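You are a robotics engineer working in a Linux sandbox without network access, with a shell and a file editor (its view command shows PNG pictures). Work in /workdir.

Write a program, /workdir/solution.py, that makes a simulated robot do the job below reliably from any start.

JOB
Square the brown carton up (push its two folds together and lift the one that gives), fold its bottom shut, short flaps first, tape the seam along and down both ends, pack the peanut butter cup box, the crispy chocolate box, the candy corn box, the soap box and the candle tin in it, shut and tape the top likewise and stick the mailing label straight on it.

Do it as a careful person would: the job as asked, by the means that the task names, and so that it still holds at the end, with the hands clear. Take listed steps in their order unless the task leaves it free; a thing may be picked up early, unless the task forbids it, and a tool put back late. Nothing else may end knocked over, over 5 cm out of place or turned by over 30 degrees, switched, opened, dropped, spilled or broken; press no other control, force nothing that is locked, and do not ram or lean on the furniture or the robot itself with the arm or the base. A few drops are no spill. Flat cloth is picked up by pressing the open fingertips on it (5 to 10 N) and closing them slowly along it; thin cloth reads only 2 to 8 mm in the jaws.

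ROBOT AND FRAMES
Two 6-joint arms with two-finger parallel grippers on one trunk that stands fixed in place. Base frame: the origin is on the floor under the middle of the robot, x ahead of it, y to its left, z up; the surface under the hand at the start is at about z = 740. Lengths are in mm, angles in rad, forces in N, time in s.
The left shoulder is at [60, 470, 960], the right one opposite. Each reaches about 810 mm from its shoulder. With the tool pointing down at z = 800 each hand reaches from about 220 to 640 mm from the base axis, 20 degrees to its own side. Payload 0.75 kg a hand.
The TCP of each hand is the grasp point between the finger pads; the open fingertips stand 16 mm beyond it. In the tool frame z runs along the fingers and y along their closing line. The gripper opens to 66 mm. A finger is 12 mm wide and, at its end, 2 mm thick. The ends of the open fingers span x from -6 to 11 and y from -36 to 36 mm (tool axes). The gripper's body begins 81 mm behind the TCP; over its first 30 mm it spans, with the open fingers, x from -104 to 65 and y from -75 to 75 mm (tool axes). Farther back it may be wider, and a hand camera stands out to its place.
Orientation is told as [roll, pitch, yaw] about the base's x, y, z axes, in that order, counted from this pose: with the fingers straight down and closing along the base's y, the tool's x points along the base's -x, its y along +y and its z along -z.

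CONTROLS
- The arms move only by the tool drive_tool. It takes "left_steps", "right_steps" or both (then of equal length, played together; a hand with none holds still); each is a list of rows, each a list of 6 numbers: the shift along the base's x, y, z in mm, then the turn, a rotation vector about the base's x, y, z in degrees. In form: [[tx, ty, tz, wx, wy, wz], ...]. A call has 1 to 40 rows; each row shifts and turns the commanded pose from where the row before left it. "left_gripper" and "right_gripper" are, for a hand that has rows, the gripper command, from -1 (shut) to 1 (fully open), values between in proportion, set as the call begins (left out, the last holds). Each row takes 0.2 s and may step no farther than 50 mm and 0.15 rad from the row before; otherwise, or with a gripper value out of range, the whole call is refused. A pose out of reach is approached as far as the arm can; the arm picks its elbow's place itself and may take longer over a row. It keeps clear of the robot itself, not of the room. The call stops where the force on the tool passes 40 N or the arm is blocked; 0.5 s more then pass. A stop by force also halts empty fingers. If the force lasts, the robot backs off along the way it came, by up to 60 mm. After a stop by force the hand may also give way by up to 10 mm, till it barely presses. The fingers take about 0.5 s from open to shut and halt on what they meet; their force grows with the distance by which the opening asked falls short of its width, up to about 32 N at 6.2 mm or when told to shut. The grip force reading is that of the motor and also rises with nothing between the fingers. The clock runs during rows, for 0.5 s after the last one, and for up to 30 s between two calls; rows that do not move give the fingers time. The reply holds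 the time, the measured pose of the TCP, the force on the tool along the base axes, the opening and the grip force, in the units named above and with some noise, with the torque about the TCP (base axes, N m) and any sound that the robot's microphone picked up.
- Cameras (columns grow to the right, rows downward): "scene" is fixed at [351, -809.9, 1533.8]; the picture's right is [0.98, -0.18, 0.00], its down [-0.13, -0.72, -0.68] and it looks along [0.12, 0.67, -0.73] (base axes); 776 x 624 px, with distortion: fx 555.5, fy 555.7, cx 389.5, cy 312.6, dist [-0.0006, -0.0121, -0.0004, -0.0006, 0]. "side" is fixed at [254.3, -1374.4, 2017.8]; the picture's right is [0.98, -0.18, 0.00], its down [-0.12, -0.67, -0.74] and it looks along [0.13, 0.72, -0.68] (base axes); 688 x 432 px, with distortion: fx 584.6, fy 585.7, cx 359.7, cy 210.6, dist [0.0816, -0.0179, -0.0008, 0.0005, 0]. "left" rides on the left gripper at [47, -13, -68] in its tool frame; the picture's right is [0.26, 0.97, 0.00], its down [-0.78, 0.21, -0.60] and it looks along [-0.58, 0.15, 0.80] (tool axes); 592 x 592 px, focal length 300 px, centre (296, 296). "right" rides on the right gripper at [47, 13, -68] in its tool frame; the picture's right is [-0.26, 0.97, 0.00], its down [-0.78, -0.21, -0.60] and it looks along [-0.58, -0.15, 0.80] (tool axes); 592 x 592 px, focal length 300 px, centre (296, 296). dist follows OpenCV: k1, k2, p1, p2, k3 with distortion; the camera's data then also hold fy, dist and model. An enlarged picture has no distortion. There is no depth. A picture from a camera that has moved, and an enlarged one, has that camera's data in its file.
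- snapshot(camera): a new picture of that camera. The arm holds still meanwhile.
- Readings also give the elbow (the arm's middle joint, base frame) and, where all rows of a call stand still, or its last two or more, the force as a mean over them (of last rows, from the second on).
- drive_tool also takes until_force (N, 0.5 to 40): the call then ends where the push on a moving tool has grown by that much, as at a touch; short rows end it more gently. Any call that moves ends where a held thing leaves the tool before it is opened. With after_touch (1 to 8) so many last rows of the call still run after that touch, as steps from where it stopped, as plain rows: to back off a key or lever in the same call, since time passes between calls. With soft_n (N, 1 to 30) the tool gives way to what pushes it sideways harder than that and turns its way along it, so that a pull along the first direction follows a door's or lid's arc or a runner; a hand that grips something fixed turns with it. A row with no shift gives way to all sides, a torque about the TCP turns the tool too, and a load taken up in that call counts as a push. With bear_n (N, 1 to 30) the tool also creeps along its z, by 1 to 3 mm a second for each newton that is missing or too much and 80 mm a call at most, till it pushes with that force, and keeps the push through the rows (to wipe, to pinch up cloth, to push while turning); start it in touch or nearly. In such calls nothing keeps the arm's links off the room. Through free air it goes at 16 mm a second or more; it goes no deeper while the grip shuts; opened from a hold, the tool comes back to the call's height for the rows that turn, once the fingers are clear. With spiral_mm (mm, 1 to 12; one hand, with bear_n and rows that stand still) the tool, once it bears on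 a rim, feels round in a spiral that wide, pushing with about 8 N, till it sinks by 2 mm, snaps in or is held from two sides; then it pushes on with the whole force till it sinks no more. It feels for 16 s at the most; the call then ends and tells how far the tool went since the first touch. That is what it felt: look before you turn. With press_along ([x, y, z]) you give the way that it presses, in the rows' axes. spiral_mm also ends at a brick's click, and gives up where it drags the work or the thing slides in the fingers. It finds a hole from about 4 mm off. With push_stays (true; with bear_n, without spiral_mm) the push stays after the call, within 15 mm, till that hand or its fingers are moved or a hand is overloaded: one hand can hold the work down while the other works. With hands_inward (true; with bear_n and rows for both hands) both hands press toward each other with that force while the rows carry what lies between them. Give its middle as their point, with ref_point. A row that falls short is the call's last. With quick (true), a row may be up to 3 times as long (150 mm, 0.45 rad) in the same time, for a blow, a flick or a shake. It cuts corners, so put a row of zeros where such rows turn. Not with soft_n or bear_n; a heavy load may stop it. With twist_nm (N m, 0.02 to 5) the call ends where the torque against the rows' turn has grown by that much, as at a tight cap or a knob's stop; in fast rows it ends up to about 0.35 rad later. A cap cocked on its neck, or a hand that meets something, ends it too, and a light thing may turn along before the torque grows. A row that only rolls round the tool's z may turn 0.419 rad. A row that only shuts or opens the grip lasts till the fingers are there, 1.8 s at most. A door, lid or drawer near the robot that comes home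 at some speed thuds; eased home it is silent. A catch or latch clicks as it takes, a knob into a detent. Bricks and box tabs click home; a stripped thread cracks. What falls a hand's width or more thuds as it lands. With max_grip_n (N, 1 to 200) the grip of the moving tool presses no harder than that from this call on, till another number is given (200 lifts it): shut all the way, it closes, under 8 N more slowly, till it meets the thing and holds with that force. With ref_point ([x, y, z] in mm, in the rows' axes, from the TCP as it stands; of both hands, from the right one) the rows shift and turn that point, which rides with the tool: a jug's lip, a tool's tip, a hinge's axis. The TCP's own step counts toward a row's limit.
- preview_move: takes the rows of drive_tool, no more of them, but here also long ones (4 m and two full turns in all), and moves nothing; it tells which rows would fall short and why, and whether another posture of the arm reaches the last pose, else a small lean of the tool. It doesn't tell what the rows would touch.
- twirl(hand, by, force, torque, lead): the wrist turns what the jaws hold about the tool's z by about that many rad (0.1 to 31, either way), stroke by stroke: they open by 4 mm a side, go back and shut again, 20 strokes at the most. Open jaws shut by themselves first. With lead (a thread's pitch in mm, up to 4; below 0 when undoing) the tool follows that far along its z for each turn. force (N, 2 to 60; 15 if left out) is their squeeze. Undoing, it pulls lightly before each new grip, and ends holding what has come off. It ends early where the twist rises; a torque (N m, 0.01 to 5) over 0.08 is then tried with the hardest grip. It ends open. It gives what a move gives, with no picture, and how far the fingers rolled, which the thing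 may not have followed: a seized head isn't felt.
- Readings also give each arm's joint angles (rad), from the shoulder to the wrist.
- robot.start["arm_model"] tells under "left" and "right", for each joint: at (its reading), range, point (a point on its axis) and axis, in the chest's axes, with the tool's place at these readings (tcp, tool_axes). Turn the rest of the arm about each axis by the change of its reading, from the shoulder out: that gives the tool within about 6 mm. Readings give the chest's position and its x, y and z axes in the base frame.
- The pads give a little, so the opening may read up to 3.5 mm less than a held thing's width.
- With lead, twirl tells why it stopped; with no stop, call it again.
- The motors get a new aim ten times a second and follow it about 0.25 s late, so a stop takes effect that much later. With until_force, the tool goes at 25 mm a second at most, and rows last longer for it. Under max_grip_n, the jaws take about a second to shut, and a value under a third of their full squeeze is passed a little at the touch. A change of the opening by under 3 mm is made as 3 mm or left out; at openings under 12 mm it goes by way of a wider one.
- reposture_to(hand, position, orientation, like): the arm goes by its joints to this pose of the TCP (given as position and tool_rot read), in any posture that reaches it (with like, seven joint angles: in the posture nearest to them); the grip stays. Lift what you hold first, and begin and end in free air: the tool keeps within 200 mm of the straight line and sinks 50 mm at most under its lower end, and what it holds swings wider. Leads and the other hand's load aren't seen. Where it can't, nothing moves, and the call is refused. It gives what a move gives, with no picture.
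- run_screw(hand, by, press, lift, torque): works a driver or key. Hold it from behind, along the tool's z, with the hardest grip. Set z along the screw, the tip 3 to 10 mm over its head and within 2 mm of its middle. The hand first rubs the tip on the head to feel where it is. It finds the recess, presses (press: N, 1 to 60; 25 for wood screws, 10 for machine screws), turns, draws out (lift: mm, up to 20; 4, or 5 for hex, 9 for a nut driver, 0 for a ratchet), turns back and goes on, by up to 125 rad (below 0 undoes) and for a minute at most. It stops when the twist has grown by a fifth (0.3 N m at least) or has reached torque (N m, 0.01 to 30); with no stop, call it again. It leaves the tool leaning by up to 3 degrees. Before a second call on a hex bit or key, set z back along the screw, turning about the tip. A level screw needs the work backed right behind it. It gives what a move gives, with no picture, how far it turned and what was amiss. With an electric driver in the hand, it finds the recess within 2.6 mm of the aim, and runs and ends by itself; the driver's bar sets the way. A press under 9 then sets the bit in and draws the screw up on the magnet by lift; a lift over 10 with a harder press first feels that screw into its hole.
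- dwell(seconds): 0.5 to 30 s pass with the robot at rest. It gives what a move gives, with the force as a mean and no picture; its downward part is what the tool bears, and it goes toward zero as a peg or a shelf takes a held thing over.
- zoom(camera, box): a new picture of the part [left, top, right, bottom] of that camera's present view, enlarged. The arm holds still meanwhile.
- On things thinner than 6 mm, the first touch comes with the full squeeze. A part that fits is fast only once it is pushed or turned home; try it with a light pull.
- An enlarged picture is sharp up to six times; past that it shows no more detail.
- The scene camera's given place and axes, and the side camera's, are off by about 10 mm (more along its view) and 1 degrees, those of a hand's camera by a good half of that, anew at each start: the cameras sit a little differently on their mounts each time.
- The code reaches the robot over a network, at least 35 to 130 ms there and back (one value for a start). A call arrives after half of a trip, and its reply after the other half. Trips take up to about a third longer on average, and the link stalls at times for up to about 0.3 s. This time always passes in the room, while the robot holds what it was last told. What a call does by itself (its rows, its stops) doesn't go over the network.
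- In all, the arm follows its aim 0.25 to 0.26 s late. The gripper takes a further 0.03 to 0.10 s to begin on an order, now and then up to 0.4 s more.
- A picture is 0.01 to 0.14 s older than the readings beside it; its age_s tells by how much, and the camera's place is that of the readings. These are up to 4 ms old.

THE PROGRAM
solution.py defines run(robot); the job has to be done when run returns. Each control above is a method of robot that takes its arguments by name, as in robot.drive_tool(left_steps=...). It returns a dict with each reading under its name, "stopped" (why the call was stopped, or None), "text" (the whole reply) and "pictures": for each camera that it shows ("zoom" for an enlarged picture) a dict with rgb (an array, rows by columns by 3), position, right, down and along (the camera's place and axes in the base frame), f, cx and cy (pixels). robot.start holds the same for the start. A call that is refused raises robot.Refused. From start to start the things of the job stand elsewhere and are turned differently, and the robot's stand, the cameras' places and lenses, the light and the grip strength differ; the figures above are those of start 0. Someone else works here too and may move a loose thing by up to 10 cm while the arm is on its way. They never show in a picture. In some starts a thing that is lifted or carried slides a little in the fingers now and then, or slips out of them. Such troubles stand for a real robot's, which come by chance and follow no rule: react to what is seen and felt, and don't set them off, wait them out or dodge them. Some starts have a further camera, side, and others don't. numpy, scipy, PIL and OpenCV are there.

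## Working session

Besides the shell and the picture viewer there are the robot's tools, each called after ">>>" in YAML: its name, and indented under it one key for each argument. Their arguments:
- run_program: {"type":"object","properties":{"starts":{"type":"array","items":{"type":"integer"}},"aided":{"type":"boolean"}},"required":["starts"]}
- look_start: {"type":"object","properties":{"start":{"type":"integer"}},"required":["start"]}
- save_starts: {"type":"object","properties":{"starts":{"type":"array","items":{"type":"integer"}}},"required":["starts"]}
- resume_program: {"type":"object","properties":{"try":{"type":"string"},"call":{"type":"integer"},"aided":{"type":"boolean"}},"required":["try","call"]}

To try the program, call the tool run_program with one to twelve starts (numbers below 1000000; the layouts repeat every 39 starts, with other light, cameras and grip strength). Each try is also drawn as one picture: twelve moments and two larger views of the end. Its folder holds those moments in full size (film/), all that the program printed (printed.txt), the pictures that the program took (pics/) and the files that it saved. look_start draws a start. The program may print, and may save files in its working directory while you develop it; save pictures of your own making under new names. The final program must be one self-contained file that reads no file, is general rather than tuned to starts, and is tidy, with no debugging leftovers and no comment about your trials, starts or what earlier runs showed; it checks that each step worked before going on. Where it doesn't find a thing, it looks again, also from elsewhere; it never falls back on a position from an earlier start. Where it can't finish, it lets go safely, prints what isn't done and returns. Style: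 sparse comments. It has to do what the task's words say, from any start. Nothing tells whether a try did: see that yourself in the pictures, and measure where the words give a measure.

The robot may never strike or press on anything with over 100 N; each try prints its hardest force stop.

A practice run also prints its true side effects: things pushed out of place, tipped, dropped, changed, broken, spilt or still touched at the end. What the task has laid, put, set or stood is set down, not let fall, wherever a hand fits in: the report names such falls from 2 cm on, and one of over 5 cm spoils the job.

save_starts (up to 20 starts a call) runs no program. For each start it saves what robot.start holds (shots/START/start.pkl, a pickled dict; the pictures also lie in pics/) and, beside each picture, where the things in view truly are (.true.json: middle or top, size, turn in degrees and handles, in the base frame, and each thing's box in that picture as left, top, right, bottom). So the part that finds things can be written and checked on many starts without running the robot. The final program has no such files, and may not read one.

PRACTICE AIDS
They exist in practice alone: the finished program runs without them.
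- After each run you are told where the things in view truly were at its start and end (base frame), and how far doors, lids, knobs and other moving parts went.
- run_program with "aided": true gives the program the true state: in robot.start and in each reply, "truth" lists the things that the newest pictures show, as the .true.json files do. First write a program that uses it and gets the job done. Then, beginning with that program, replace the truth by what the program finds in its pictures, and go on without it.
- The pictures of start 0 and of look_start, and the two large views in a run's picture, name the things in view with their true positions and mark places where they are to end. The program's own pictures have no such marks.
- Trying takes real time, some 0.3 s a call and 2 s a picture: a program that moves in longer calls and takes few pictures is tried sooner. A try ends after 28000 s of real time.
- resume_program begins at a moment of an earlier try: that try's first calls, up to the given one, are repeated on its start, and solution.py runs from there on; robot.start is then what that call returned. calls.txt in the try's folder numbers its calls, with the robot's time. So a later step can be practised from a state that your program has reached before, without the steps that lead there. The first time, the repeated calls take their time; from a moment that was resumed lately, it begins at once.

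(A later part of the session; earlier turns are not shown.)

>>> run_program:
  starts: [16,22,35,10]
  aided: true

```text
start 16: the program ran to its end; ended at 1007 s after 464 calls; force stops 0; side effects: none; picture: runs/101_start16/film.png
truly, at the start (base frame, mm): brown carton middle [439.0, 75.0, 742.0], turned -90.0 degrees; peanut butter cup box middle [611.0, 437.0, 760.0], turned -6.0 degrees; brown carton inside top [394.0, 75.0, 828.0], turned -90.0 degrees; crispy chocolate box middle [601.0, 345.0, 759.0], turned -4.0 degrees; candy corn box middle [477.0, 452.0, 761.0], turned -9.0 degrees; soap box middle [472.0, 359.0, 761.0], turned -6.0 degrees; candle tin middle [384.0, 408.0, 764.0], turned -96.0 degrees; mailing label middle [464.0, -469.0, 821.0], turned -90.0 degrees; brown carton back bottom flap middle [345.0, -95.0, 752.0], turned to 0.0 degrees (shut 90.0, open 0.0); brown carton front bottom flap middle [345.0, 75.0, 742.0], turned to 0.0 degrees (shut 90.0, open 0.0); brown carton left bottom flap middle [349.0, 110.0, 749.0], turned to 0.0 degrees (shut 90.0, open 0.0); brown carton back wall middle [439.0, -95.0, 752.0], turned to 178.0 degrees (shut 90.0, open 0.0); brown carton right bottom flap middle [349.0, -130.0, 745.0], turned to -0.0 degrees (shut 90.0, open 0.0); brown carton left wall middle [439.0, 110.0, 749.0], turned to 2.0 degrees (shut 90.0, open 0.0); brown carton right wall middle [439.0, -130.0, 745.0], turned to 2.0 degrees (shut 90.0, open 0.0); brown carton back top flap middle [533.0, -95.0, 752.0], turned to 0.0 degrees (shut 90.0, open 0.0)
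truly, at the end (base frame, mm): brown carton middle [442.0, 39.0, 792.0], turned -37.0 degrees; peanut butter cup box middle [349.0, -49.0, 760.0], turned -35.0 degrees; brown carton inside top [390.0, -30.0, 748.0], turned -37.0 degrees; crispy chocolate box middle [383.0, 23.0, 760.0], turned -37.0 degrees; candy corn box middle [384.0, 24.0, 788.0], turned -36.0 degrees; soap box middle [321.0, -18.0, 792.0], turned -39.0 degrees; mailing label middle [372.0, -69.0, 845.0], turned 52.0 degrees; brown carton left top flap middle [331.0, 18.0, 839.0], turned to 89.9 degrees (shut 90.0, open 0.0); brown carton back top flap middle [368.0, -68.0, 843.0], turned to 90.1 degrees (shut 90.0, open 0.0); brown carton front top flap middle [416.0, 5.0, 843.0], turned to 90.1 degrees (shut 90.0, open 0.0); brown carton right top flap middle [454.0, -81.0, 836.0], turned to 94.8 degrees (shut 90.0, open 0.0); brown carton back wall middle [342.0, -102.0, 792.0], turned to 92.2 degrees (shut 90.0, open 0.0); brown carton left wall middle [295.0, 42.0, 792.0], turned to 87.8 degrees (shut 90.0, open 0.0); brown carton right wall middle [489.0, -106.0, 792.0], turned to 87.8 degrees (shut 90.0, open 0.0); brown carton left bottom flap middle [331.0, 18.0, 745.0], turned to 89.7 degrees (shut 90.0, open 0.0); brown carton back bottom flap middle [368.0, -68.0, 742.0], turned to 90.0 degrees (shut 90.0, open 0.0)
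truly, parts that move: brown carton back bottom flap turns from 90 (shut) to 0 (open) degrees: 0 at the start, 0 to 90.6 on the way, 90 at the end; brown carton front bottom flap turns from 90 (shut) to 0 (open) degrees: 0 at the start, 0 to 90.6 on the way, 90 at the end; brown carton left bottom flap turns from 90 (shut) to 0 (open) degrees: 0 at the start, -0.7 to 156.9 on the way, 89.7 at the end; brown carton back wall turns from 90 (shut) to 0 (open) degrees: 178 at the start, 45 to 178 on the way, 92.2 at the end; brown carton right bottom flap turns from 90 (shut) to 0 (open) degrees: -0 at the start, -0.7 to 156.8 on the way, 91.4 at the end; brown carton left wall turns from 90 (shut) to 0 (open) degrees: 2 at the start, 2 to 135 on the way, 87.8 at the end; brown carton right wall turns from 90 (shut) to 0 (open) degrees: 2 at the start, 2 to 135 on the way, 87.8 at the end; brown carton back top flap turns from 90 (shut) to 0 (open) degrees: 0 at the start, 0 to 90.3 on the way, 90.1 at the end
The label is 0.2 degrees off straight.

start 22: the program ran to its end; ended at 1256 s after 608 calls; force stops 0; side effects: none; picture: runs/101_start22/film.png
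truly, at the start (base frame, mm): brown carton middle [436.0, 106.0, 742.0], turned -120.0 degrees; peanut butter cup box middle [509.0, 563.0, 760.0], turned 17.0 degrees; brown carton inside top [398.0, 128.0, 828.0], turned -120.0 degrees; crispy chocolate box middle [536.0, 474.0, 759.0], turned 19.0 degrees; candy corn box middle [380.0, 524.0, 761.0], turned 14.0 degrees; soap box middle [411.0, 437.0, 761.0], turned 17.0 degrees; candle tin middle [311.0, 447.0, 764.0], turned -73.0 degrees; mailing label middle [433.0, -428.0, 821.0], turned -89.0 degrees; label feeder middle [459.0, -428.0, 783.0], turned -89.0 degrees; treat board middle [431.0, 493.0, 743.0], turned -73.0 degrees; tool board middle [427.0, -354.0, 743.0], turned -89.0 degrees; black tape gun middle [425.0, -286.0, 775.0], turned 1.0 degrees; brown carton left bottom flap middle [376.0, 181.0, 749.0], turned to 0.0 degrees (shut 90.0, open 0.0); brown carton front bottom flap middle [355.0, 153.0, 742.0], turned to 0.0 degrees (shut 90.0, open 0.0); brown carton left wall middle [454.0, 136.0, 749.0], turned to 2.0 degrees (shut 90.0, open 0.0)
truly, at the end (base frame, mm): brown carton middle [418.0, 50.0, 792.0], turned -34.0 degrees; peanut butter cup box middle [329.0, -37.0, 761.0], turned -32.0 degrees; brown carton inside top [369.0, -22.0, 748.0], turned -34.0 degrees; crispy chocolate box middle [360.0, 32.0, 760.0], turned -34.0 degrees; candy corn box middle [355.0, 35.0, 788.0], turned -33.0 degrees; soap box middle [300.0, -18.0, 792.0], turned -34.0 degrees; candle tin middle [358.0, -52.0, 791.0], turned -99.0 degrees; mailing label middle [353.0, -61.0, 845.0], turned 56.0 degrees; brown carton left top flap middle [308.0, 22.0, 839.0], turned to 89.8 degrees (shut 90.0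, open 0.0); brown carton back top flap middle [350.0, -61.0, 843.0], turned to 90.1 degrees (shut 90.0, open 0.0); brown carton front top flap middle [394.0, 14.0, 843.0], turned to 90.1 degrees (shut 90.0, open 0.0); brown carton right top flap middle [436.0, -69.0, 838.0], turned to 91.7 degrees (shut 90.0, open 0.0); brown carton back wall middle [325.0, -97.0, 792.0], turned to 92.2 degrees (shut 90.0, open 0.0); brown carton left wall middle [271.0, 45.0, 792.0], turned to 87.8 degrees (shut 90.0, open 0.0); brown carton right wall middle [472.0, -92.0, 792.0], turned to 87.8 degrees (shut 90.0, open 0.0); black tape gun middle [428.0, -289.0, 775.0], turned 0.0 degrees
truly, parts that move: brown carton left bottom flap turns from 90 (shut) to 0 (open) degrees: 0 at the start, -0.4 to 154 on the way, 89.7 at the end; brown carton front bottom flap turns from 90 (shut) to 0 (open) degrees: 0 at the start, 0 to 90.4 on the way, 90 at the end; brown carton left wall turns from 90 (shut) to 0 (open) degrees: 2 at the start, 2 to 135 on the way, 87.8 at the end; brown carton left top flap turns from 90 (shut) to 0 (open) degrees: 0 at the start, -0.2 to 101.5 on the way, 89.8 at the end; brown carton right top flap turns from 90 (shut) to 0 (open) degrees: -0 at the start, -0.2 to 151.3 on the way, 91.7 at the end; brown carton back top flap turns from 90 (shut) to 0 (open) degrees: 0 at the start, -1.2 to 90.3 on the way, 90.1 at the end; brown carton front top flap turns from 90 (shut) to 0 (open) degrees: 0 at the start, -0.3 to 90.3 on the way, 90.1 at the end; brown carton back wall turns from 90 (shut) to 0 (open) degrees: 178 at the start, 45 to 178 on the way, 92.2 at the end
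Trying to tape the bottom: the tape does not cover the seam and both ends, or is not cut
Trying to tape the bottom: stopped in row 7 (right hand): the held thing left the tool; the commanded pose is now the measured one
The label is 0.0 degrees off straight.

start 35: the program ran to its end; ended at 1120 s after 540 calls; force stops 0; side effects: none; picture: runs/101_start35/film.png
truly, at the start (base frame, mm): brown carton middle [489.0, 175.0, 742.0], turned -90.0 degrees; peanut butter cup box middle [438.0, 590.0, 760.0], turned 101.0 degrees; brown carton inside top [444.0, 175.0, 828.0], turned -90.0 degrees; crispy chocolate box middle [529.0, 609.0, 759.0], turned 103.0 degrees; candy corn box middle [465.0, 458.0, 761.0], turned 98.0 degrees; soap box middle [555.0, 481.0, 761.0], turned 101.0 degrees; candle tin middle [536.0, 383.0, 764.0], turned 11.0 degrees; mailing label middle [514.0, -369.0, 821.0], turned -90.0 degrees; brown carton back bottom flap middle [395.0, 5.0, 752.0], turned to 0.0 degrees (shut 90.0, open 0.0); brown carton right bottom flap middle [399.0, -30.0, 745.0], turned to -0.0 degrees (shut 90.0, open 0.0); brown carton front bottom flap middle [395.0, 175.0, 742.0], turned to 0.0 degrees (shut 90.0, open 0.0); brown carton left bottom flap middle [399.0, 210.0, 749.0], turned to 0.0 degrees (shut 90.0, open 0.0); brown carton back wall middle [489.0, 5.0, 752.0], turned to 178.0 degrees (shut 90.0, open 0.0); brown carton right wall middle [489.0, -30.0, 745.0], turned to 2.0 degrees (shut 90.0, open 0.0); brown carton left wall middle [489.0, 210.0, 749.0], turned to 2.0 degrees (shut 90.0, open 0.0); brown carton back top flap middle [583.0, 5.0, 752.0], turned to 0.0 degrees (shut 90.0, open 0.0)
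truly, at the end (base frame, mm): brown carton middle [426.0, 62.0, 792.0], turned -34.0 degrees; peanut butter cup box middle [334.0, -25.0, 761.0], turned 148.0 degrees; brown carton inside top [377.0, -10.0, 748.0], turned -34.0 degrees; crispy chocolate box middle [366.0, 41.0, 760.0], turned 146.0 degrees; candy corn box middle [366.0, 45.0, 788.0], turned 147.0 degrees; soap box middle [312.0, -4.0, 792.0], turned 146.0 degrees; candle tin middle [368.0, -42.0, 791.0], turned -11.0 degrees; mailing label middle [359.0, -49.0, 845.0], turned 57.0 degrees; brown carton left top flap middle [315.0, 34.0, 839.0], turned to 89.9 degrees (shut 90.0, open 0.0); brown carton back top flap middle [358.0, -49.0, 843.0], turned to 90.1 degrees (shut 90.0, open 0.0); brown carton front top flap middle [401.0, 27.0, 843.0], turned to 90.2 degrees (shut 90.0, open 0.0); brown carton right top flap middle [444.0, -57.0, 836.0], turned to 94.1 degrees (shut 90.0, open 0.0); brown carton back wall middle [334.0, -85.0, 792.0], turned to 92.2 degrees (shut 90.0, open 0.0); brown carton left wall middle [278.0, 57.0, 792.0], turned to 87.8 degrees (shut 90.0, open 0.0); brown carton right wall middle [481.0, -80.0, 792.0], turned to 87.8 degrees (shut 90.0, open 0.0); brown carton left bottom flap middle [315.0, 34.0, 745.0], turned to 89.7 degrees (shut 90.0, open 0.0)
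truly, parts that move: brown carton back bottom flap turns from 90 (shut) to 0 (open) degrees: 0 at the start, 0 to 90.4 on the way, 90 at the end; brown carton right bottom flap turns from 90 (shut) to 0 (open) degrees: -0 at the start, -0.3 to 154.1 on the way, 89.7 at the end; brown carton front bottom flap turns from 90 (shut) to 0 (open) degrees: 0 at the start, 0 to 90.4 on the way, 90 at the end; brown carton left bottom flap turns from 90 (shut) to 0 (open) degrees: 0 at the start, -0.3 to 153.7 on the way, 89.7 at the end; brown carton back wall turns from 90 (shut) to 0 (open) degrees: 178 at the start, 45 to 178 on the way, 92.2 at the end; brown carton right wall turns from 90 (shut) to 0 (open) degrees: 2 at the start, 2 to 135 on the way, 87.8 at the end; brown carton left wall turns from 90 (shut) to 0 (open) degrees: 2 at the start, 2 to 135 on the way, 87.8 at the end; brown carton back top flap turns from 90 (shut) to 0 (open) degrees: 0 at the start, 0 to 90.3 on the way, 90.1 at the end
Trying to tape the bottom: the tape does not cover the seam and both ends, or is not cut
The label is 1.0 degrees off straight.

start 10: the program ran to its end; ended at 985 s after 477 calls; force stops 0; side effects: none; picture: runs/101_start10/film.png
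truly, at the start (base frame, mm): brown carton middle [401.0, 53.0, 742.0], turned -95.0 degrees; peanut butter cup box middle [482.0, 500.0, 760.0], turned 61.0 degrees; brown carton inside top [357.0, 57.0, 828.0], turned -95.0 degrees; crispy chocolate box middle [564.0, 455.0, 759.0], turned 63.0 degrees; candy corn box middle [417.0, 382.0, 761.0], turned 58.0 degrees; soap box middle [501.0, 341.0, 761.0], turned 61.0 degrees; candle tin middle [423.0, 278.0, 764.0], turned -29.0 degrees; mailing label middle [477.0, -487.0, 821.0], turned -88.0 degrees; brown carton back wall middle [385.0, -116.0, 752.0], turned to 178.0 degrees (shut 90.0, open 0.0); brown carton back bottom flap middle [292.0, -108.0, 752.0], turned to 0.0 degrees (shut 90.0, open 0.0); brown carton front bottom flap middle [308.0, 62.0, 742.0], turned to 0.0 degrees (shut 90.0, open 0.0); brown carton left wall middle [404.0, 88.0, 749.0], turned to 2.0 degrees (shut 90.0, open 0.0); brown carton left bottom flap middle [315.0, 96.0, 749.0], turned to 0.0 degrees (shut 90.0, open 0.0); brown carton right wall middle [382.0, -152.0, 745.0], turned to 2.0 degrees (shut 90.0, open 0.0); brown carton back top flap middle [479.0, -125.0, 752.0], turned to 0.0 degrees (shut 90.0, open 0.0); brown carton front top flap middle [494.0, 44.0, 742.0], turned to 0.0 degrees (shut 90.0, open 0.0)
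truly, at the end (base frame, mm): brown carton middle [441.0, 47.0, 792.0], turned -37.0 degrees; peanut butter cup box middle [340.0, -34.0, 761.0], turned 145.0 degrees; brown carton inside top [389.0, -22.0, 748.0], turned -37.0 degrees; crispy chocolate box middle [376.0, 32.0, 760.0], turned 145.0 degrees; candy corn box middle [378.0, 35.0, 788.0], turned 144.0 degrees; soap box middle [315.0, -7.0, 790.0], turned 142.0 degrees; candle tin middle [370.0, -46.0, 793.0], turned -37.0 degrees; mailing label middle [372.0, -61.0, 845.0], turned 53.0 degrees; brown carton left top flap middle [330.0, 25.0, 839.0], turned to 89.9 degrees (shut 90.0, open 0.0); brown carton back top flap middle [368.0, -60.0, 843.0], turned to 90.2 degrees (shut 90.0, open 0.0); brown carton front top flap middle [415.0, 13.0, 843.0], turned to 90.1 degrees (shut 90.0, open 0.0); brown carton right top flap middle [454.0, -72.0, 836.0], turned to 94.2 degrees (shut 90.0, open 0.0); brown carton back wall middle [342.0, -95.0, 792.0], turned to 92.2 degrees (shut 90.0, open 0.0); brown carton left wall middle [294.0, 50.0, 792.0], turned to 87.8 degrees (shut 90.0, open 0.0); brown carton right wall middle [489.0, -97.0, 792.0], turned to 87.8 degrees (shut 90.0, open 0.0); brown carton left bottom flap middle [330.0, 25.0, 745.0], turned to 89.7 degrees (shut 90.0, open 0.0)
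truly, parts that move: brown carton back wall turns from 90 (shut) to 0 (open) degrees: 178 at the start, 45 to 178 on the way, 92.2 at the end; brown carton back bottom flap turns from 90 (shut) to 0 (open) degrees: 0 at the start, 0 to 90.5 on the way, 90 at the end; brown carton front bottom flap turns from 90 (shut) to 0 (open) degrees: 0 at the start, 0 to 90.5 on the way, 90 at the end; brown carton left wall turns from 90 (shut) to 0 (open) degrees: 2 at the start, 2 to 135 on the way, 87.8 at the end; brown carton left bottom flap turns from 90 (shut) to 0 (open) degrees: 0 at the start, -0.6 to 155.7 on the way, 89.7 at the end; brown carton right wall turns from 90 (shut) to 0 (open) degrees: 2 at the start, 2 to 135 on the way, 87.8 at the end; brown carton back top flap turns from 90 (shut) to 0 (open) degrees: 0 at the start, -1.3 to 90.3 on the way, 90.2 at the end; brown carton front top flap turns from 90 (shut) to 0 (open) degrees: 0 at the start, 0 to 90.3 on the way, 90.1 at the end
The label is 0.2 degrees off straight.
```

```bash
cd /workdir && ls && wc -l src/*.py && ls runs | tail -20
```

```text
build.py
dev
exp
last.sh
mont.py
pics
py
runs
sh.sh
shots
solution.py
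src
src_aided_bak
start0
v
  201 src/a_geometry.py
  154 src/b_rig.py
   72 src/c1_things.py
  172 src/c2_vision.py
  198 src/c3_models.py
  232 src/d_paths.py
   96 src/e2_finding.py
  133 src/e_plan.py
  559 src/f_job.py
 1817 total
099_start10
099_start22
099_start35
099_start5
100_start0
100_start13
100_start18
100_start20
100_start3
100_start40
100_start43
100_start46
100_start48
100_start53
100_start6
100_start8
101_start10
101_start16
101_start22
101_start35
```

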